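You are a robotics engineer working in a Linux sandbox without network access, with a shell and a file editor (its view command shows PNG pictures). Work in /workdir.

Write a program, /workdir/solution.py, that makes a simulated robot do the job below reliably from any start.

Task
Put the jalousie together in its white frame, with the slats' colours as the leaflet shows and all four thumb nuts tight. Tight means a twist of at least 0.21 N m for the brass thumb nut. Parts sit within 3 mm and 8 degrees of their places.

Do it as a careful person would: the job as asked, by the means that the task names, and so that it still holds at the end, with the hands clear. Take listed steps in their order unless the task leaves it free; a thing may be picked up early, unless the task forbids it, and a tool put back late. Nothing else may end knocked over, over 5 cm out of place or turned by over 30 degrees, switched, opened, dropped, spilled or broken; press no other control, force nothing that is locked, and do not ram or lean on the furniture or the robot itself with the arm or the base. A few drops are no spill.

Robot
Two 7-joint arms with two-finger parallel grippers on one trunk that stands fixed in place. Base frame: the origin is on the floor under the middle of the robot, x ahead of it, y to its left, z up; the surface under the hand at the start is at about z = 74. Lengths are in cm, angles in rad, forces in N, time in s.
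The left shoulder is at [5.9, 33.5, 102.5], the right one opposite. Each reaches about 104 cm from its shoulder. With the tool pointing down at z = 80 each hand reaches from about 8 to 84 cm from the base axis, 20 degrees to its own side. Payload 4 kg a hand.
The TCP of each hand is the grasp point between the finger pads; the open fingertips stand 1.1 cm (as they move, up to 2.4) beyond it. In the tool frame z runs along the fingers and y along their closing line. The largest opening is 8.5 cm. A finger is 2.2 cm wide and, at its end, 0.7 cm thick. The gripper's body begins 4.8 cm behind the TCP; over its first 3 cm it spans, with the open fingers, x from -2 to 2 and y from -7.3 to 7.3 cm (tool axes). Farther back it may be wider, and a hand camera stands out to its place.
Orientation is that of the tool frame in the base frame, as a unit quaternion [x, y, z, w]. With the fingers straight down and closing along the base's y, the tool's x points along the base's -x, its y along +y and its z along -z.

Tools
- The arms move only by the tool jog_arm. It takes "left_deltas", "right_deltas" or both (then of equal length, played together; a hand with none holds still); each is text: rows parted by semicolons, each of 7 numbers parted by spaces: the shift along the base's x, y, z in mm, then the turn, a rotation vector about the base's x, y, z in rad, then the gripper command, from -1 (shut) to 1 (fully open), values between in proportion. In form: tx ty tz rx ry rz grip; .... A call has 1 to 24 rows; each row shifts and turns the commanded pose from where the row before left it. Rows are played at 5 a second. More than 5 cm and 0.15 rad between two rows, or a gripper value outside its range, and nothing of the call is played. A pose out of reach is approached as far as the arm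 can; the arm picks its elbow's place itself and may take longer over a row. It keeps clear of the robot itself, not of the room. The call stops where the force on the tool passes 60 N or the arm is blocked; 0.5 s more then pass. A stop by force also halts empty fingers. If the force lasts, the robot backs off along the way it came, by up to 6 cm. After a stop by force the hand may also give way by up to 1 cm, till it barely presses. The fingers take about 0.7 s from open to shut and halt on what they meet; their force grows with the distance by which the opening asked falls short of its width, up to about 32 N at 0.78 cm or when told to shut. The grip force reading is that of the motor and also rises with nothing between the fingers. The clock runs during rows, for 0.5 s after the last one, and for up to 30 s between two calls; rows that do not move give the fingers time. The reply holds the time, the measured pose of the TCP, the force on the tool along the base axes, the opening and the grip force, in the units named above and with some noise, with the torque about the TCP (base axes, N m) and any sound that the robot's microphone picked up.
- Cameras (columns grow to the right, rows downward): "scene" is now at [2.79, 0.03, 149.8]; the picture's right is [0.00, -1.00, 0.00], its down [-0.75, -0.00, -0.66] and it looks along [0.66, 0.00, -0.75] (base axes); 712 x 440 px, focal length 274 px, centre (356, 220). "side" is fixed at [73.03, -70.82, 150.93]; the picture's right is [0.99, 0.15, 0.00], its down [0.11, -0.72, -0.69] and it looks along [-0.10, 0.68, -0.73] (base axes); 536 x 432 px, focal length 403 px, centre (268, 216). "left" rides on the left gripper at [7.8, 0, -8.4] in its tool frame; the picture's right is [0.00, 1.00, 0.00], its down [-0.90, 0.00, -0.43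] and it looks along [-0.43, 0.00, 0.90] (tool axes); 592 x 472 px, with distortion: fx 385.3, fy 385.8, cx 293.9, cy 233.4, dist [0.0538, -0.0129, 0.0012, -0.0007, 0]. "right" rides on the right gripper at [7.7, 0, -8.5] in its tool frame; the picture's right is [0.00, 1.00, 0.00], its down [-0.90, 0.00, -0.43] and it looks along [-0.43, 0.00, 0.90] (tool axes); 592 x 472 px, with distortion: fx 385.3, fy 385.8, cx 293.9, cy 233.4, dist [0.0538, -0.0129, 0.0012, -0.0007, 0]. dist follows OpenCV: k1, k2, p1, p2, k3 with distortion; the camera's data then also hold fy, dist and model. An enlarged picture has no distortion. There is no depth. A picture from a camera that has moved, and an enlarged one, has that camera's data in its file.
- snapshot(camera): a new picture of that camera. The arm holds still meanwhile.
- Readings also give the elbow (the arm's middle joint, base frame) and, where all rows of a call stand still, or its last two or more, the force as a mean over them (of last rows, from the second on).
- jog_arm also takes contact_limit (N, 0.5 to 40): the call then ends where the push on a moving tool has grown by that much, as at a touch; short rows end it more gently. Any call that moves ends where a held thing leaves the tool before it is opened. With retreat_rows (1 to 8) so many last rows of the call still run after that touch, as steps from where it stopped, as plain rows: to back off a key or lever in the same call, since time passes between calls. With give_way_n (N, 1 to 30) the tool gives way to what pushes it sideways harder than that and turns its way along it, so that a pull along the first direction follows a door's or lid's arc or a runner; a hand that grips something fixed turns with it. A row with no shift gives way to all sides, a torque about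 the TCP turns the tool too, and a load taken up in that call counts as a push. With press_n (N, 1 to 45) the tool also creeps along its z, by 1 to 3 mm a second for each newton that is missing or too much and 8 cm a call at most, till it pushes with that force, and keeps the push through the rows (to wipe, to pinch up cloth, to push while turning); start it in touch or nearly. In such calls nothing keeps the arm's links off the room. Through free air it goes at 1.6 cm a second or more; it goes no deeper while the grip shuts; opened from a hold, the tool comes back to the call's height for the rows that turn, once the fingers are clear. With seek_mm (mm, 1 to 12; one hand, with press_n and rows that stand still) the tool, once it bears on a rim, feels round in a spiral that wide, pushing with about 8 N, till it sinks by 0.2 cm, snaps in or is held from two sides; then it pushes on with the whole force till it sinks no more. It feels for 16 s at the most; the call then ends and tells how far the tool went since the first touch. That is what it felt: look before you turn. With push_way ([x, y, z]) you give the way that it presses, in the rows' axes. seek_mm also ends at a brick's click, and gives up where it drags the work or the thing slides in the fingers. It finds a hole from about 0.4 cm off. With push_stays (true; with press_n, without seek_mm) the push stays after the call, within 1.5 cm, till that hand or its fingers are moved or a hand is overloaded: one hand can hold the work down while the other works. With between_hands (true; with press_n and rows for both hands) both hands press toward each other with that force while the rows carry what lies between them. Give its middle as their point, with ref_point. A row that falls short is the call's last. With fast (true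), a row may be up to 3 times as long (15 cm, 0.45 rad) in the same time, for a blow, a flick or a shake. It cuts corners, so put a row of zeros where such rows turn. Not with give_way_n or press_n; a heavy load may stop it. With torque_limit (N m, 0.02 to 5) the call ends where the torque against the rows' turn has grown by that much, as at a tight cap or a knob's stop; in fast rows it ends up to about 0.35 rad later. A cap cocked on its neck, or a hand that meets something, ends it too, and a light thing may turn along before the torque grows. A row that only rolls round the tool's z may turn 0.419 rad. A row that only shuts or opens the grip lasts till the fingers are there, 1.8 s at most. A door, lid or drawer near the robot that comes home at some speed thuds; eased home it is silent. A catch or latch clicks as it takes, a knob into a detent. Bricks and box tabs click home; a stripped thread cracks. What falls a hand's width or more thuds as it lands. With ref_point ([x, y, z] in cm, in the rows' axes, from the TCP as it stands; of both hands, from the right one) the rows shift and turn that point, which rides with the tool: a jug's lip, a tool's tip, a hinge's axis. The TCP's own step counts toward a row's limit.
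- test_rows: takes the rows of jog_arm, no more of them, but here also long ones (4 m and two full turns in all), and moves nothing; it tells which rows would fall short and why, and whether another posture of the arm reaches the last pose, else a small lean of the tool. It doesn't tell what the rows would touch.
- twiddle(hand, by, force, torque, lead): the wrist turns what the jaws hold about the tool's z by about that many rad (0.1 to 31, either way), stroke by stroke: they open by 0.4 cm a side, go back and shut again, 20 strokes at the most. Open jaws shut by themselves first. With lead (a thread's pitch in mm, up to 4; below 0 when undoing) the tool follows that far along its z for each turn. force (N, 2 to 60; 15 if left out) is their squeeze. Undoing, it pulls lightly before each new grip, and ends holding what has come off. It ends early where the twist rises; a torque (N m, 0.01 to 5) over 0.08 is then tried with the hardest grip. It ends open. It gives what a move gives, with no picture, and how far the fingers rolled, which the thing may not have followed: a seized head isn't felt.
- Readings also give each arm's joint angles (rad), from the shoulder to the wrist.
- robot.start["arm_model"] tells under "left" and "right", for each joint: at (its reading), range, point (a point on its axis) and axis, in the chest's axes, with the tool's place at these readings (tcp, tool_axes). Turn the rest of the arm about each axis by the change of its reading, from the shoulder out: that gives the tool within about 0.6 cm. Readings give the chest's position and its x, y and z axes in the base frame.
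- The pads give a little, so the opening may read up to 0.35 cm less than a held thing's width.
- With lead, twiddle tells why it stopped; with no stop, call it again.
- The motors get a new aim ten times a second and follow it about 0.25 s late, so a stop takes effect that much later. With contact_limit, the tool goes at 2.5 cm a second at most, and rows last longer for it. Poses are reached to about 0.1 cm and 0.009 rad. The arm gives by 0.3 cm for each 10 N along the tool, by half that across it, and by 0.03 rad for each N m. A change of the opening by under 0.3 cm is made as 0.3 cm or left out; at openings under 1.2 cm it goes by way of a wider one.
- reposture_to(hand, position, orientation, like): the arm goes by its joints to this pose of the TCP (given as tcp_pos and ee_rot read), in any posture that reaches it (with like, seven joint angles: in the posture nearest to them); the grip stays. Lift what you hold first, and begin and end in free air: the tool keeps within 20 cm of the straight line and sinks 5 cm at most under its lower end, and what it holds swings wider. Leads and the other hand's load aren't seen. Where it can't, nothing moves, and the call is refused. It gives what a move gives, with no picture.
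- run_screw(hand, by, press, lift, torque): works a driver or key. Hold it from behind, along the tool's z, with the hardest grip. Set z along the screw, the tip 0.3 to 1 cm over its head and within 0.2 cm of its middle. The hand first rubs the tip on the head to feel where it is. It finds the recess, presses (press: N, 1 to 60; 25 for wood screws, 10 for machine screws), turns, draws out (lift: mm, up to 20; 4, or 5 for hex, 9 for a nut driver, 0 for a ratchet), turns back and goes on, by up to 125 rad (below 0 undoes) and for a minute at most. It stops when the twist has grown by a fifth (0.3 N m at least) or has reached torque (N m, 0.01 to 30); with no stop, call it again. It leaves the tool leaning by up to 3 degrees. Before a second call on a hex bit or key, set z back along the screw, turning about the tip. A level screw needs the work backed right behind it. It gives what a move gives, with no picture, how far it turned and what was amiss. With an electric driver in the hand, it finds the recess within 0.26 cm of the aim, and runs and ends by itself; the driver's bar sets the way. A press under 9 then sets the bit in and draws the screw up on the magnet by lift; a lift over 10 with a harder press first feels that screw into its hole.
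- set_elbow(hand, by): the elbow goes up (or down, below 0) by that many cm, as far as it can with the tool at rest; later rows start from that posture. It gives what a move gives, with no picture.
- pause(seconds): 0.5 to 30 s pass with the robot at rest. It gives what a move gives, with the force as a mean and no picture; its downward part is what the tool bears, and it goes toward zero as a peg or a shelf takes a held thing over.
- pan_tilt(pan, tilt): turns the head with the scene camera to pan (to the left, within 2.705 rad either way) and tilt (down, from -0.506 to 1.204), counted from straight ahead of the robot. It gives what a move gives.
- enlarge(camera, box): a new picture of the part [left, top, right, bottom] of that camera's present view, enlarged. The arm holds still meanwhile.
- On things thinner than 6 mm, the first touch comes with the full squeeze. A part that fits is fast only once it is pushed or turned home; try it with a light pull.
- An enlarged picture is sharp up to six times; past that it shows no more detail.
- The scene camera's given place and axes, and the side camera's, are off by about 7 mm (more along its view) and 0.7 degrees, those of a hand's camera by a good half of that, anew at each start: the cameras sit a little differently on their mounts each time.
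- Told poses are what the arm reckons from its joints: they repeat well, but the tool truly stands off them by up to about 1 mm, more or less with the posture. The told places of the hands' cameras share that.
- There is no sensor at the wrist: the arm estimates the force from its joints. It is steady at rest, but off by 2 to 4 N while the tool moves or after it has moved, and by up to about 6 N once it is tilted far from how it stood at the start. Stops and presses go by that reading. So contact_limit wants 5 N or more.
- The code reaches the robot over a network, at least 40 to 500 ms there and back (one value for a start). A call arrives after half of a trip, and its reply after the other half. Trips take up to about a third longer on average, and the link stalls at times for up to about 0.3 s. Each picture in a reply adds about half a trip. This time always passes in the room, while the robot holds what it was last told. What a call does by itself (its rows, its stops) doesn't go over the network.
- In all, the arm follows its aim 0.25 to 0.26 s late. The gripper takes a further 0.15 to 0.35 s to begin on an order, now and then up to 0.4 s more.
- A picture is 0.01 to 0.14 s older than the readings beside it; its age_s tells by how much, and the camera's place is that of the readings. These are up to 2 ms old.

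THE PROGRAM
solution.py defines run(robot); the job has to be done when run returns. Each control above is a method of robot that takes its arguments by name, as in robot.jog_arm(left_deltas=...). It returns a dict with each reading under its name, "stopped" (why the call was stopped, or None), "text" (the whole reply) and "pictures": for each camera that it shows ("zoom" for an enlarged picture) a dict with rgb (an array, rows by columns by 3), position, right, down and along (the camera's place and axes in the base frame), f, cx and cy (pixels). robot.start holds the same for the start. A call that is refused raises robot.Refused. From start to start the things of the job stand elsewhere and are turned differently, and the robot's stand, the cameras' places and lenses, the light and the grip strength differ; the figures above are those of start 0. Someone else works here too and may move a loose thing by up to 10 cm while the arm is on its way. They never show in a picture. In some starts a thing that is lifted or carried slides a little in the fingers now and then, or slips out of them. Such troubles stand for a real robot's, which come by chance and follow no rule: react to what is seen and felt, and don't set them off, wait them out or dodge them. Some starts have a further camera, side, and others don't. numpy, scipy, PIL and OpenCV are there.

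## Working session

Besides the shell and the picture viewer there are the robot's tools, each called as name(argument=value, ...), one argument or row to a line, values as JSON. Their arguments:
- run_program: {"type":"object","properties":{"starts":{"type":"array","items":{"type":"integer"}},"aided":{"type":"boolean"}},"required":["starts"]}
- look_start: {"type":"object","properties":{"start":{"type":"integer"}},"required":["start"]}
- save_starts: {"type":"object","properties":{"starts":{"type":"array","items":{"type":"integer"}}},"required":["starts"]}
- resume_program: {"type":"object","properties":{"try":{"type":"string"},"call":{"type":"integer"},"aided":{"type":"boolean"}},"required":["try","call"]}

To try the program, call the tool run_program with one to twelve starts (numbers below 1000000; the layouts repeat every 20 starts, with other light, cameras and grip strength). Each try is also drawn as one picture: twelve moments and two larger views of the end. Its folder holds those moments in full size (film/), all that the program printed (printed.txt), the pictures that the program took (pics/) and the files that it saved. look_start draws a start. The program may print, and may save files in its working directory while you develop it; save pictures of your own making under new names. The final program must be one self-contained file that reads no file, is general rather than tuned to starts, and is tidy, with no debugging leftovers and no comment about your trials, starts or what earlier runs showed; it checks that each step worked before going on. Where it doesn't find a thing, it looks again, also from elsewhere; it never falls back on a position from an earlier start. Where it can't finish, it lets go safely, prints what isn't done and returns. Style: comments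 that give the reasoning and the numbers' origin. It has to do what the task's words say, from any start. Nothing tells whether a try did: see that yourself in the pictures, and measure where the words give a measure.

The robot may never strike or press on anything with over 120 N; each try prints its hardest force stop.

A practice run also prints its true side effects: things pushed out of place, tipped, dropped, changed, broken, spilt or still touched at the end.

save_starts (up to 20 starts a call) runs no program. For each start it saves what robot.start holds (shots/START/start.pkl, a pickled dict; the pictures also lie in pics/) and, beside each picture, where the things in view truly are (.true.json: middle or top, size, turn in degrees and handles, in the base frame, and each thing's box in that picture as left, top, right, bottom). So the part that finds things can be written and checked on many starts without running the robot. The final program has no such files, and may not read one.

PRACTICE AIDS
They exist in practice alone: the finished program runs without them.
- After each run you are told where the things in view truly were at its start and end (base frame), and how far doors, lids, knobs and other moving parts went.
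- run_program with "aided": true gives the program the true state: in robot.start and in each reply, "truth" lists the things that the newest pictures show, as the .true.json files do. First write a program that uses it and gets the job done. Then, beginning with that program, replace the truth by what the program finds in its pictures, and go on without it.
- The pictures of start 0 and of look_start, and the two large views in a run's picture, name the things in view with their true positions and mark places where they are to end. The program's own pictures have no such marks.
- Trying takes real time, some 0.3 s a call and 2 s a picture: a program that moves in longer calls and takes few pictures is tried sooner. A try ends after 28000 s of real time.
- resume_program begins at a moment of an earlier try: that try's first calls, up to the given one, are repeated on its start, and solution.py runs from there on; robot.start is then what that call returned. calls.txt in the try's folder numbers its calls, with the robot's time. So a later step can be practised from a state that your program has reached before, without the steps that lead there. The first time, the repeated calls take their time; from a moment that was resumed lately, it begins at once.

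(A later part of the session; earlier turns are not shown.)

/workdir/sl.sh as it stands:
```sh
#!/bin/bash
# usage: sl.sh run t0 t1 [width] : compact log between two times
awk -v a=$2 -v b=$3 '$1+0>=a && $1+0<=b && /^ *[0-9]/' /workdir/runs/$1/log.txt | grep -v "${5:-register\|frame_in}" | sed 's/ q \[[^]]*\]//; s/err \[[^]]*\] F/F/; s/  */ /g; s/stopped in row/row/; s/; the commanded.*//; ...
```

```bash
cd /workdir && for r in 14 0; do echo == $r; grep -E "STEP|stroke|still" runs/016_start$r/log.txt | sed 's/  */ /g; s/TRUE \[[^]]*\]//; s/tilt.*//' | cut -c1-120 | head -70; done
```

```text
== 14
 0.0 STEP 0 finding the kit call 0
 94.9 STEP 9 the far batten call 42
 146.5 STEP 10 the near batten call 66
 190.4 STEP 11 the far left nut call 90
 544.1 stroke 4 True T [ 0.12 -0.04 0.33] F [-1. -2.1 0.4] gap 2.73 21.6  yaw -78.0 
 549.2 stroke 1 True T [ 0.21 0.01 -0.19] F [ 0. -0.8 0. ] gap 2.65 34.7  yaw -78.0 
 550.1 stroke 1 True T [ 0.32 0.06 -0.33] F [ 2.3 -0.4 -0.4] gap 2.55 34.8  yaw -77.0 
 551.0 stroke 1 True T [ 0.38 -0.03 0.01] F [-0.1 -1.4 -0.6] gap 2.52 34.3  yaw -77.0 
 551.9 stroke 1 True T [ 0.08 -0.23 0.39] F [-0.4 -1.1 -1. ] gap 2.52 34.1  yaw -78.0 
 552.8 stroke 1 True T [ 0.07 -0.4 0.51] F [-1.2 -1.1 -0.4] gap 2.52 35.1  yaw -80.0 
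 553.7 stroke 1 True T [-0.08 -0.15 0.62] F [-0.1 -1.1 1.1] gap 2.52 35.3  yaw -82.0 
 554.6 stroke 1 True T [ 0.11 -0.31 0.56] F [-1.2 -1.4 0.4] gap 2.52 34.6  yaw -84.0 
 555.6 stroke 1 True T [ 0.25 -0.06 0.72] F [ 0.8 -2.5 1.2] gap 2.55 35.2  yaw -86.0 
 561.3 stroke 4 True T [ 0.3 -0.19 0.28] F [-1.5 -0.2 1.3] gap 2.89 23.4  yaw -86.0 
 566.7 stroke 1 True T [ 0.13 -0.16 -0.24] F [-0.7 0.7 -0.8] gap 2.65 34.6  yaw -86.0 
 567.7 stroke 1 True T [ 0.13 -0.26 -0.27] F [ 0. -0.1 -0.6] gap 2.6 35.0  yaw -86.0 
 568.6 stroke 1 True T [ 0.09 -0.13 -0.1 ] F [-0.1 0.8 0. ] gap 2.52 35.2  yaw -86.0 
 569.5 stroke 1 True T [ 0.26 -0.31 0.29] F [-2.3 -0.6 -1.4] gap 2.52 34.4  yaw -86.0 
 570.4 stroke 1 True T [ 0.25 -0.17 0.67] F [-1.5 -1.5 0.8] gap 2.55 34.5  yaw -86.0 
 571.3 stroke 1 True T [ 0.27 -0.09 0.52] F [-0.1 -1.8 -0.5] gap 2.6 34.4  yaw -87.0 
 572.3 stroke 1 True T [ 0.05 -0.15 0.55] F [-2.1 -0.3 0.2] gap 2.65 35.1  yaw -87.0 
 573.6 still T [ 0.02 -0.19 0.36] F [-1.8 0. 0. ] gap 2.65
 576.4 still T [ 0.09 -0.41 -0.05] F [-1.8 -1.3 -1.4] gap 3.77
 585.6 STEP 12 the far right nut call 328
 865.0 stroke 4 True T [-0.2 -0.24 0.33] F [ 1.6 -0.9 0.3] gap 2.73 22.3  yaw 40.0 
 869.8 stroke 1 True T [ 0.1 -0.01 -0.23] F [ 0. -0.6 -0.6] gap 2.68 34.4  yaw 40.0 
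 870.8 stroke 1 True T [ 0.24 0.09 -0.24] F [ 1.2 -3.1 -0.6] gap 2.65 34.8  yaw 40.0 
 871.7 stroke 1 True T [ 0.02 -0.14 -0.33] F [ 1.5 0.2 -0.2] gap 2.55 34.9  yaw 41.0 
 872.6 stroke 1 True T [ 0. -0.04 0.23] F [ 2.1 -1.1 0.2] gap 2.52 34.5  yaw 41.0 
 873.5 stroke 1 True T [-0.14 0.08 0.27] F [ 2.3 -0.1 -0.1] gap 2.52 35.1  yaw 40.0 
 874.4 stroke 1 True T [-0.03 0.09 0.48] F [ 1.5 -2.5 0.1] gap 2.52 35.5  yaw 38.0 
 875.3 stroke 1 True T [0.02 0.1 0.54] F [ 1.2 -3.9 1.2] gap 2.52 34.8  yaw 36.0 
 876.2 stroke 1 True T [-0.15 -0.26 0.7 ] F [ 0.6 -3.6 0.4] gap 2.55 34.4  yaw 34.0 
 882.2 stroke 4 True T [ 0.15 -0.16 0.32] F [ 0.9 -4.5 0.8] gap 2.89 21.4  yaw 34.0 
 887.6 stroke 1 True T [-0.06 0.03 -0.09] F [ 1.6 -1.4 0.4] gap 2.65 34.6  yaw 34.0 
 888.6 stroke 1 True T [ 0.08 0.09 -0.15] F [ 3. -1.6 1.1] gap 2.55 34.6  yaw 34.0 
 889.5 stroke 1 True T [-0.01 0.07 0.17] F [ 2.1 -2.4 0.3] gap 2.52 34.6  yaw 35.0 
 890.5 stroke 1 True T [-0.1 -0.01 0.48] F [ 2.5 -3.2 1.3] gap 2.52 35.0  yaw 34.0 
 891.5 stroke 1 True T [-0.21 -0.18 0.51] F [ 2.9 -3.3 -0.1] gap 2.55 34.5  yaw 34.0 
 892.4 stroke 1 True T [-0.07 -0.06 0.58] F [ 3.2 -2.6 0.2] gap 2.6 34.8  yaw 34.0 
 893.4 stroke 1 True T [-0.04 -0.07 0.51] F [ 3.3 -2.5 0.7] gap 2.65 34.8  yaw 33.0 
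 894.6 still T [ 0.05 -0.09 0.22] F [ 3.6 -2.4 0.8] gap 2.65
 897.3 still T [-0.15 -0.03 -0.11] F [-0.1 -0.2 2. ] gap 3.77
 905.2 STEP 13 the near left nut call 510
1226.1 stroke 4 True T [ 0.3 -0.28 0.14] F [-1.4 -1.9 0.5] gap 2.76 21.4  yaw -3.0 
1230.9 stroke 1 True T [ 0.12 -0.29 -0.27] F [-1.3 -0.2 0.5] gap 2.68 35.2  yaw -3.0 
1231.8 stroke 1 True T [ 0.26 -0.21 -0.34] F [-1.3 -0.7 0.7] gap 2.65 34.4  yaw -3.0 
1232.7 stroke 1 True T [ 0.17 -0.13 -0.33] F [-0.1 -1.4 1.8] gap 2.55 34.6  yaw -3.0 
1233.6 stroke 1 True T [0.22 0.05 0.15] F [ 0. -1.2 1.8] gap 2.52 34.3  yaw -2.0 
1234.5 stroke 1 True T [0.13 0.04 0.34] F [ 0.1 -1.3 0.5] gap 2.52 34.2  yaw -3.0 
1235.5 stroke 1 True T [0.04 0.07 0.53] F [-1.1 -1.7 -0.1] gap 2.52 35.0  yaw -5.0 
1236.4 stroke 1 True T [ 0.18 -0.15 0.29] F [-0.7 -2.6 0.8] gap 2.52 35.3  yaw -7.0 
1237.3 stroke 1 True T [ 0.43 -0.1 0.5 ] F [-0.1 -1.6 0.1] gap 2.52 34.4  yaw -10.0 
1243.5 stroke 4 True T [ 0.15 -0.15 0.12] F [-0.7 -0.3 0.4] gap 2.89 23.3  yaw -10.0 
1248.8 stroke 1 True T [ 0.08 -0.17 -0.27] F [-1.7 0.1 0.7] gap 2.68 35.5  yaw -10.0 
1249.7 stroke 1 True T [ 0.23 -0.21 -0.33] F [-1.5 -0.4 0.4] gap 2.6 35.2  yaw -10.0 
1250.6 stroke 1 True T [ 0.26 -0.17 -0.43] F [-0.3 -2.4 1.1] gap 2.55 34.3  yaw -10.0 
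1251.6 stroke 1 True T [ 0.17 -0.06 0.31] F [-0.6 -2.1 1.3] gap 2.52 34.7  yaw -9.0 
1252.5 stroke 1 True T [0.43 0.1 0.62] F [-0.7 -0.9 1.7] gap 2.52 35.1  yaw -10.0 
1253.4 stroke 1 True T [0.4 0.08 0.68] F [0.3 1.4 0.6] gap 2.55 35.1  yaw -12.0 
1254.3 stroke 1 True T [ 0.3 -0.11 0.58] F [-1.2 0.9 -0.2] gap 2.6 34.9  yaw -13.0 
1255.2 stroke 1 True T [ 0.21 -0.18 0.57] F [-1.3 2.6 1.6] gap 2.65 34.8  yaw -13.0 
1256.6 still T [ 0.31 -0.28 0.25] F [-1. 2.6 1.3] gap 2.65
1259.2 still T [ 0.18 -0.19 0.01] F [-1.1 -0.5 0.1] gap 3.72
1264.3 stroke 4 True T [ 0. -0.23 0.03] F [-1.3 0. 1.6] gap 2.89 22.4  yaw -14.0 
1269.6 stroke 1 True T [-0.02 -0.11 -0.33] F [-0.5 0.3 -0.8] gap 2.55 34.8  yaw -13.0 
1270.5 stroke 1 True T [-0.11 -0.08 0.15] F [-1.2 -0.6 0.4] gap 2.52 34.7  yaw -13.0 
1271.4 stroke 1 True T [ 0.2 -0.2 0.6] F [-2.3 0.3 2.5] gap 2.52 35.2  yaw -13.0 
1272.3 stroke 1 True T [ 0.24 -0.16 0.67] F [-0.3 0.5 0.2] gap 2.55 34.2  yaw -14.0 
1273.3 stroke 1 True T [ 0.36 -0.28 0.67] F [-1.1 0.8 1.1] gap 2.6 34.6  yaw -15.0 
== 0
 0.0 STEP 0 finding the kit call 0
 109.8 STEP 9 the far batten call 42
 172.6 STEP 10 the near batten call 65
 235.0 STEP 11 the far left nut call 90
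 675.1 stroke 4 True T [ 0.08 -0.14 0.28] F [ 0.5 -1.5 -0.6] gap 2.73 18.4  yaw 116.0 
 680.8 stroke 1 True T [ 0.4 -0.35 0.13] F [-2.6 -2.5 1.4] gap 2.67 32.1  yaw 116.0 
 681.9 stroke 1 True T [-0.1 -0.23 -0.11] F [0.2 0.2 0.3] gap 2.6 31.6  yaw 116.0 
 683.0 stroke 1 True T [ 0.15 -0.11 0.28] F [ 1.5 0.6 -0.1] gap 2.52 31.3  yaw 116.0 
 684.1 stroke 1 True T [-0.07 -0.57 0.48] F [-2.7 1.2 0.8] gap 2.52 31.8  yaw 116.0 
 685.3 stroke 1 True T [-0.1 -0.41 0.55] F [ 0. -0.4 -1.3] gap 2.52 32.1  yaw 114.0 
 686.4 stroke 1 True T [ 0.07 -0.25 0.68] F [-0.6 -0.6 -1.4] gap 2.52 31.5  yaw 113.0 
 687.4 stroke 1 True T [ 0.2 -0.15 0.59] F [-1. -2.5 -1.2] gap 2.52 31.4  yaw 111.0 
 688.5 stroke 1 True T [ 0.16 -0.33 0.74] F [ 2. -1.1 0.4] gap 2.55 32.2  yaw 109.0 
 695.2 stroke 4 True T [-0.16 -0.29 0.06] F [-1. -1.4 -0.5] gap 2.88 20.0  yaw 109.0 
 701.8 stroke 1 True T [0.17 0.12 0.15] F [ 0.1 -1.8 1.2] gap 2.65 32.6  yaw 109.0 
 703.0 stroke 1 True T [ 0.02 0.22 -0.16] F [ 1. -0.3 0.3] gap 2.55 31.9  yaw 109.0 
 704.1 stroke 1 True T [0.05 0.15 0.28] F [ 2.1 -0.8 0.2] gap 2.52 31.7  yaw 109.0 
 705.2 stroke 1 True T [-0.17 -0.24 0.61] F [ 1.4 -0.2 -1.5] gap 2.52 31.6  yaw 109.0 
 706.4 stroke 1 True T [ 0.09 -0.44 0.77] F [-1.4 -1.5 -1.2] gap 2.55 31.9  yaw 109.0 
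 707.4 stroke 1 True T [ 0.39 -0.39 0.57] F [ 0. -2. 1.] gap 2.6 31.5  yaw 108.0 
 708.5 stroke 1 True T [ 0.22 -0.45 0.66] F [-1.2 -1. -1.8] gap 2.65 32.1  yaw 108.0 
 710.0 still T [ 0.3 -0.49 0.44] F [-1. -1.1 -2. ] gap 2.65
 713.0 still T [ 0.27 -0.41 0.14] F [-1.4 -0.3 -1.3] gap 3.75
 720.4 stroke 4 True T [-0.04 -0.04 0.32] F [-2. -0.6 -0.2] gap 2.88 18.3  yaw 107.0 
 727.4 stroke 1 True T [-0.04 0.03 0.1 ] F [ 0.2 -0.6 1.3] gap 2.52 31.8  yaw 108.0 
 728.5 stroke 1 True T [-0.03 -0.5 0.66] F [-3.4 -0.7 0. ] gap 2.52 32.2  yaw 108.0 
 729.7 stroke 1 True T [ 0.14 -0.24 0.84] F [-3.3 -0.5 2.4] gap 2.55 31.9  yaw 107.0 
 730.8 stroke 1 True T [ 0.08 -0.26 0.74] F [-2.6 -0.8 0.1] gap 2.6 32.0  yaw 107.0 
 731.9 stroke 1 True T [-0.21 -0.23 0.7 ] F [-2. 0.8 -1.6] gap 2.65 31.6  yaw 107.0 
 733.5 still T [-0.22 -0.33 0.53] F [ 0.3 0.6 -2.6] gap 2.65
 736.5 still T [-0.05 -0.4 0.18] F [-1.8 -0.6 -1.6] gap 3.75
 747.9 STEP 12 the far right nut call 351
1160.0 stroke 4 True T [-0.06 0.33 0.05] F [3.1 0.6 2.1] gap 2.67 19.0  yaw 84.0 
1165.4 stroke 1 True T [-0.01 0.55 -0.37] F [ 1. -0.4 2.4] gap 2.6 31.6  yaw 84.0 
1166.5 stroke 1 True T [-0.08 0.3 -0.2 ] F [ 0.2 -1.5 2.1] gap 2.52 31.7  yaw 85.0 
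1167.7 stroke 1 True T [-0.12 0.2 0.15] F [-0.8 -0.8 2.3] gap 2.52 31.8  yaw 85.0 
1168.8 stroke 1 True T [-0.12 0.37 0.17] F [ 2.3 -0.5 2.2] gap 2.52 31.5  yaw 83.0 
1169.9 stroke 1 True T [0.27 0.12 0. ] F [ 1.3 -1.6 1.5] gap 2.52 31.7  yaw 81.0 
1171.0 stroke 1 True T [-0.08 0.53 0.08] F [ 2.6 -1.4 1.4] gap 2.55 31.6  yaw 80.0 
1172.1 stroke 1 True T [0.11 0.31 0.33] F [ 2.5 -1.6 2.3] gap 2.6 31.7  yaw 79.0 
1173.4 stroke 1 True T [0. 0.32 0.04] F [ 2.8 -1.3 2.1] gap 2.65 32.1  yaw 79.0 
1175.0 still T [ 0.1 0.28 -0.1 ] F [ 2.6 -1.3 2.2] gap 2.65
1178.0 still T [-0.07 0.4 -0.49] F [-0.7 2.1 2.5] gap 3.75
1186.7 STEP 13 the near left nut call 581
1579.2 stroke 4 True T [ 0.15 0.22 -0.23] F [-1.8 0.8 1.3] gap 2.65 18.6  yaw 157.0 
1585.1 stroke 1 True T [-0.19 0.05 -0.54] F [-0.7 2.7 1.5] gap 2.65 31.8  yaw 157.0 
1587.0 stroke 1 True T [ 0.1 0.46 -0.39] F [-3.3 -0.8 3.7] gap 2.55 31.6  yaw 157.0 
1588.3 stroke 1 True T [ 0.02 0.04 -0.1 ] F [-3.7 -0.4 1.7] gap 2.52 32.1  yaw 157.0 
1589.5 stroke 1 True T [ 0.07 0.44 -0.13] F [-1.8 -0.8 2.7] gap 2.52 31.7  yaw 156.0 
1590.6 stroke 1 True T [ 0.16 0.24 -0.1 ] F [-1.9 -0.9 0.6] gap 2.52 31.5  yaw 153.0 
1591.7 stroke 1 True T [ 0.02 0.23 -0.17] F [-1.5 -0.4 2.5] gap 2.52 31.9  yaw 151.0 
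1592.8 stroke 1 True T [0.06 0.08 0.28] F [-1.8 -1.3 1.4] gap 2.52 31.4  yaw 150.0 
1593.9 stroke 1 True T [-0.11 0.46 0.13] F [-1. -2.8 3.3] gap 2.6 31.5  yaw 150.0 
1601.8 stroke 4 True T [-0.06 0.3 0.05] F [ 0. -2.4 3.9] gap 2.88 20.4  yaw 148.0 
1607.9 stroke 1 True T [-0.03 0.08 -0.39] F [-1.6 1. 2. ] gap 2.65 32.0  yaw 149.0 
1609.0 stroke 1 True T [-0.06 0.26 -0.42] F [-2.7 -0.6 3.6] gap 2.55 31.9  yaw 149.0 
1610.2 stroke 1 True T [-0.16 0.15 -0.14] F [-3.5 -0.7 2.1] gap 2.52 31.7  yaw 149.0 
1611.3 stroke 1 True T [-0.13 0.33 -0.26] F [-3.4 -0.9 1.8] gap 2.52 32.1  yaw 147.0 
1612.4 stroke 1 True T [0.01 0.57 0.11] F [-2. -1.3 3. ] gap 2.52 31.8  yaw 146.0 
1613.5 stroke 1 True T [0.07 0.4 0.14] F [-2.6 -2.1 2.2] gap 2.55 31.9  yaw 146.0 
1614.7 stroke 1 True T [0.1 0.14 0.13] F [-0.7 -0.7 1.4] gap 2.6 32.0  yaw 145.0 
1615.8 stroke 1 True T [-0.03 0.22 0.17] F [-0.6 -1.8 1.1] gap 2.65 32.5  yaw 145.0 
1617.3 still T [-0.08 0.21 0.13] F [-0.2 -1.5 1. ] gap 2.65
1620.2 still T [ 0. 0.2 -0.42] F [-1.3 1.1 1.7] gap 3.75
1631.2 STEP 14 the near right nut call 817
1675.6 stroke 4 False T [ 0.04 0.28 -0.2 ] F [-3.3 -0.7 6.7] gap 2.52 19.4  yaw 60.0 
1977.6 stroke 4 True T [-0.02 0.17 0. ] F [-1. 1. -1.2] gap 2.67 18.9  yaw 69.0 
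1984.0 stroke 1 True T [ 0.04 0.36 -0.43] F [-0.8 -1.6 3.8] gap 2.6 31.7  yaw 69.0 
1985.0 stroke 1 True T [ 0.09 0.48 -0.38] F [ 0.2 -1. 2. ] gap 2.55 32.2  yaw 69.0 
1986.3 stroke 1 True T [-0.04 0.45 0.16] F [-0.2 -1.2 2.1] gap 2.52 32.3  yaw 69.0 
```

```bash
cd /workdir && ./sl.sh 016_start0 1631 1720 220; echo; ./sl.sh 016_start6 1273 1700 220 'register\|stroke 1 ' | head -60; grep -n "" runs/016_start6/calls.txt | sed -n '730,745p' | cut -c1-200
```

```text
1631.2 best_of nut [66.64 11.98 80.17][-0.3 -0.1 54.9] (122, [54], [0.88, 0.95]) 0.1s TRUE [66.7, 12.0, 80.2] yaw 145.0 tilt 0 err [-0.06 -0.02 -0.03]
1631.2 STEP 14 the near right nut call 817
1631.2 blobs nut 55 [[73.0, -42.0, 75.0], [84.0, -54.0, 75.0], [75.0, -51.0, 75.0]]
1631.2 detect nut [72.54 -41.39 74.81][-0.3 -0.3 1.4] (123, [55], [0.93, 0.92]) 0.8s TRUE [72.5, -41.4, 74.9] yaw -28.0 tilt 0 err [0.04 0.01 -0.09]
1642.0 detect nut [72.57 -41.31 74.81][0.2 0. 62.2] (124, [56, 57], [0.98, 0.99]) 1.5s TRUE [72.5, -41.4, 74.9] yaw -28.0 tilt 0 err [0.07 0.09 -0.09]
1642.0 plan nut [72.6 -41.3 74.8] 0.1s right cost 2.8 w 2.5 grip [-0.24 -0.14 1.93][-0. -10. 30.] skew 0 goal [66.59 -12.81 80.87][0. 0. 59.9]
1647.3 detect nut [72.55 -41.3 74.81][-0.2 0.3 -58.4] (125, [58], [1.0, 0.95]) 0.3s TRUE [72.5, -41.4, 74.9] yaw -28.0 tilt 0 err [0.05 0.1 -0.09]
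1656.0 feel right short -0.00 F [-0.9 0.8 0.7] 
1657.5 held right gap 2.52 31.8 TRUE [72.6, -41.3, 74.9] yaw -28.0 tilt 0 err [-0.04 0.02 -0.09]
1659.3 feel right short 0.00 F [1.1 1.8 -0.7] TRUE [72.7, -41.4, 76.0] yaw -28.0 tilt 0 err [-0.06 0.07 -0.05]
1664.6 gauge [0.04 0.06 0.17 -0.21 0.09 0.21] (127, [59], [0.98, 0.94]) TRUE [66.7, -12.9, 83.5] yaw 90.0 tilt 0 err [-0.01 0.06 0.04]
1671.9 feel right short 0.24 F [-0.8 1.6 5.9] TRUE [66.6, -12.9, 80.9] yaw 90.0 tilt 0 err [0. 0.06 0.12]
1675.6 stroke 4 False T [0.04 0.28 -0.2 ] F [-3.3 -0.7 6.7] gap 2.52 19.4 TRUE [66.6, -12.9, 80.9] yaw 60.0 tilt 0 err [
1675.6 TROUBLE the wrist can't turn the nut
1685.8 blobs nut 61 [[66.0, -13.0, 81.0], [84.0, -54.0, 75.0], [75.0, -51.0, 75.0], [74.0, -47.0, 75.0]]
1685.8 detect nut None (128, [61], [0.57, 0.92]) 1.0s 
1685.8 detect nut None (129, [61], [0.67, 0.96]) 0.7s 
1685.8 detect nut None (130, [61], [0.28, 0.99]) 0.7s 
1685.8 detect nut None (131, [61], [0.6, 0.87]) 0.7s 
1685.8 blobs nut 62 [[66.0, -13.0, 81.0]]
1685.8 detect nut [66.33 -12.76 81.07][0.2 0. 29.8] (132, [62], [0.95, 0.94]) 0.8s TRUE [66.6, -12.9, 80.9] yaw 60.0 tilt 0 err [-0.27 0.14 0.17]
1699.8 detect nut [66.59 -12.8 80.93][0. -0.2 29.7] (133, [63, 64], [0.92, 0.95]) 2.0s TRUE [66.6, -12.9, 80.9] yaw 60.0 tilt 0 err [-0.01 0.1 0.03]
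1699.8 plan nut [66.6 -12.8 80.9] 0.0s right cost 1.0 w 2.5 grip [-0. 0. 1.95][-0. 0. 30.] skew 0 goal [66.59 -12.8 80.93][0. -0.2 29.7]
1706.2 detect nut [66.58 -12.77 80.94][-0. -0.2 29.7] (134, [65], [0.97, 0.86]) 0.3s TRUE [66.6, -12.9, 80.9] yaw 60.0 tilt 0 err [-0.02 0.13 0.04]
1715.7 feel right short -0.01 F [-0.8 1.6 1. ] 
1717.2 held right gap 2.52 31.7 TRUE [66.6, -12.9, 80.9] yaw 60.0 tilt 0 err [-0.01 0.13 0.04]

1273.4 best_of nut [76.28 -17.89 80.19][-0.3 -0.2 46.6] (104, [51], [0.95, 0.97]) 0.1s TRUE [76.3, -18.0, 80.2] yaw -164.0 tilt 0 err [-0.02 0.11 -0.01]
1273.4 STEP 13 the near left nut call 611
1273.4 blobs nut 52 [[55.0, -45.0, 75.0], [62.0, -45.0, 75.0], [71.0, -56.0, 75.0]]
1273.4 detect nut [55.32 -45.17 74.64][-0.2 -0.2 48.3] (105, [52], [0.94, 0.93]) 0.8s TRUE [55.3, -45.1, 74.9] yaw 78.0 tilt 0 err [0.02 -0.07 -0.26]
1273.4 detect nut None (106, [52], [0.95, 0.94]) 0.7s 
1273.4 detect nut [61.91 -45.35 74.89][-0. -0.4 42.4] (107, [52], [0.88, 0.94]) 0.7s TRUE [62.0, -45.4, 74.9] yaw -107.0 tilt 0 err [-0.09 0.05 -0.01]
1286.0 detect nut [61.9 -45.35 74.73][2. -1.3 42. ] (108, [53, 54], [0.9, 0.96]) 1.5s TRUE [62.0, -45.4, 74.9] yaw -107.0 tilt 0 err [-0.1 0.05 -0.17]
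1286.0 plan nut [61.9 -45.3 74.7] 0.1s right cost 5.1 w 2.5 grip [-0.28 -0.16 2.18][-0. -10. 30.] skew 0 goal [61.47 6.88 80.92][0. 0. 60.]
1294.6 detect nut [61.88 -45.39 74.74][1.9 -1.1 42.3] (109, [55], [0.89, 0.95]) 0.2s TRUE [62.0, -45.4, 74.9] yaw -107.0 tilt 0 err [-0.12 0.01 -0.16]
1303.9 feel right short 0.02 F [-0.1 1.7 -0.2] 
1306.0 held right gap 2.52 37.7 TRUE [61.9, -45.4, 74.9] yaw -109.0 tilt 1 err [-0.02 0.01 -0.16]
1307.9 feel right short -0.05 F [1.1 1.8 -4.5] TRUE [61.8, -45.4, 76.1] yaw -108.0 tilt 1 err [-0.07 0.01 -0.13]
1315.6 gauge [-0.23 0.01 0.29 -1.42 0.38 -0.12] (111, [56], [0.98, 0.89]) TRUE [61.7, 7.0, 83.5] yaw -91.0 tilt 2 err [-0.26 -0.06 0.09]
1323.3 feel right short 0.24 F [-3. 1.5 2.5] TRUE [61.7, 7.0, 80.9] yaw -91.0 tilt 0 err [-0.28 -0.07 0.16]
1516.6 stroke 4 False T [-0.04 -0.01 0.07] F [4.8 3.7 -0.7] gap 2.52 18.3 TRUE [61.5, 6.8, 80.4] yaw 150.0 tilt 0 err [-
1516.6 TROUBLE the wrist can't turn the nut
1529.2 blobs nut 58 [[55.0, -45.0, 75.0], [70.0, -55.0, 75.0]]
1529.2 detect nut [55.08 -44.98 74.96][0. -0.3 48.3] (112, [58], [0.94, 0.93]) 0.9s TRUE [55.3, -45.1, 74.9] yaw 78.0 tilt 0 err [-0.22 0.12 0.06]
1529.2 detect nut None (113, [58], [0.95, 0.91]) 0.8s 
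1529.2 detect nut None (114, [58], [0.41, 0.99]) 0.8s 
1529.2 blobs nut 59 [[61.0, 7.0, 81.0]]
1529.2 detect nut [60.91 6.73 80.83][-0.3 0.9 -0.2] (115, [59], [0.84, 0.95]) 0.8s TRUE [61.5, 6.8, 80.4] yaw 150.0 tilt 0 err [-0.59 -0.07 0.43]
1544.1 detect nut [61.39 6.77 80.4 ][0. 0.3 60. ] (116, [60, 61], [0.94, 0.96]) 1.7s TRUE [61.5, 6.8, 80.4] yaw 150.0 tilt 0 err [-0.11 -0.03 -0. ]
1544.1 plan nut [61.4 6.8 80.4] 0.0s left cost 0.3 w 2.5 grip [-0. 0. 1.95][-0. 0. 30.] skew 0 goal [61.39 6.77 80.4 ][-0.3 0.2 0. ]
1549.4 detect nut [61.46 6.73 80.42][-0.3 0.3 -0.4] (117, [62], [0.95, 0.59]) 0.3s TRUE [61.5, 6.8, 80.4] yaw 150.0 tilt 0 err [-0.04 -0.07 0.02]
1558.8 feel left short -0.02 F [0.4 -0.2 1.9] 
1560.4 held left gap 2.52 37.9 TRUE [61.5, 6.8, 80.4] yaw 150.0 tilt 0 err [-0.08 -0.02 0.02]
1640.0 stroke 4 True T [-0.09 0.01 0.24] F [-1.7 3.9 1.8] gap 2.74 19.9 TRUE [61.7, 6.8, 80.2] yaw -109.0 tilt 0 err [
1662.4 stroke 4 False T [0.04 0.13 0.52] F [-10. 8.8 3.9] gap 2.85 22.1 TRUE [61.7, 6.8, 80.2] yaw -116.0 tilt 0 err [
1662.4 TROUBLE the wrist can't turn the nut
1667.3 NOT ARRIVED left [61.46 6.6 86.14][179.8 0.3 -18.8] [60.99 6.99 86.05][-179.7 1. -17.9] [0.26 0.93 -0.41 1.07 0.35 1.22 -0.32]
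1674.5 blobs nut 64 [[55.0, -45.0, 75.0], [70.0, -56.0, 75.0]]
1674.5 detect nut [55.25 -45.12 74.72][-0.1 -0.2 48.3] (118, [64], [0.94, 0.93]) 0.8s TRUE [55.3, -45.1, 74.9] yaw 78.0 tilt 0 err [-0.05 -0.02 -0.18]
1674.5 detect nut None (119, [64], [0.94, 0.91]) 0.7s 
1674.5 detect nut None (120, [64], [0.38, 0.99]) 0.7s 
1674.5 blobs nut 65 [[61.0, 7.0, 81.0]]
1674.5 detect nut None (121, [65], [0.4, 0.88]) 0.8s 
1674.5 blobs nut 66 [[61.0, 7.0, 81.0]]
1674.5 detect nut [60.92 6.71 80.83][0.6 0.5 33.6] (122, [66], [0.92, 0.89]) 0.8s TRUE [61.7, 6.8, 80.2] yaw -117.0 tilt 0 err [-0.78 -0.09 0.63]
1689.8 detect nut [61.59 6.76 80.18][-0.5 -0. 33.5] (123, [67, 68], [0.97, 0.9]) 1.5s TRUE [61.7, 6.8, 80.2] yaw -117.0 tilt 0 err [-0.11 -0.04 -0.02]
1689.8 plan nut [61.6 6.8 80.2] 0.0s left cost 1.6 w 2.5 grip [-0. 0. 2.2][-0. 0. 30.] skew 0 goal [61.59 6.76 80.18][-0.2 -0.5 -26.5]
1694.7 detect nut [61.59 6.76 80.19][-0.3 -0.2 -26.2] (124, [69], [0.93, 0.85]) 0.3s TRUE [61.7, 6.8, 80.2] yaw -117.0 tilt 0 err [-0.11 -0.04 -0.01]
730:730 1447.4 s jog_arm
731:731 1449.4 s jog_arm
732:732 1451.2 s jog_arm
733:733 1453.0 s jog_arm
734:734 1454.9 s jog_arm
735:735 1456.9 s jog_arm
736:736 1461.2 s jog_arm
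737:737 1462.9 s jog_arm
738:738 1464.8 s jog_arm
739:739 1466.6 s jog_arm
740:740 1468.4 s jog_arm
741:741 1470.3 s jog_arm
742:742 1472.0 s jog_arm
743:743 1476.2 s jog_arm
744:744 1478.4 s jog_arm
745:745 1480.2 s jog_arm
```

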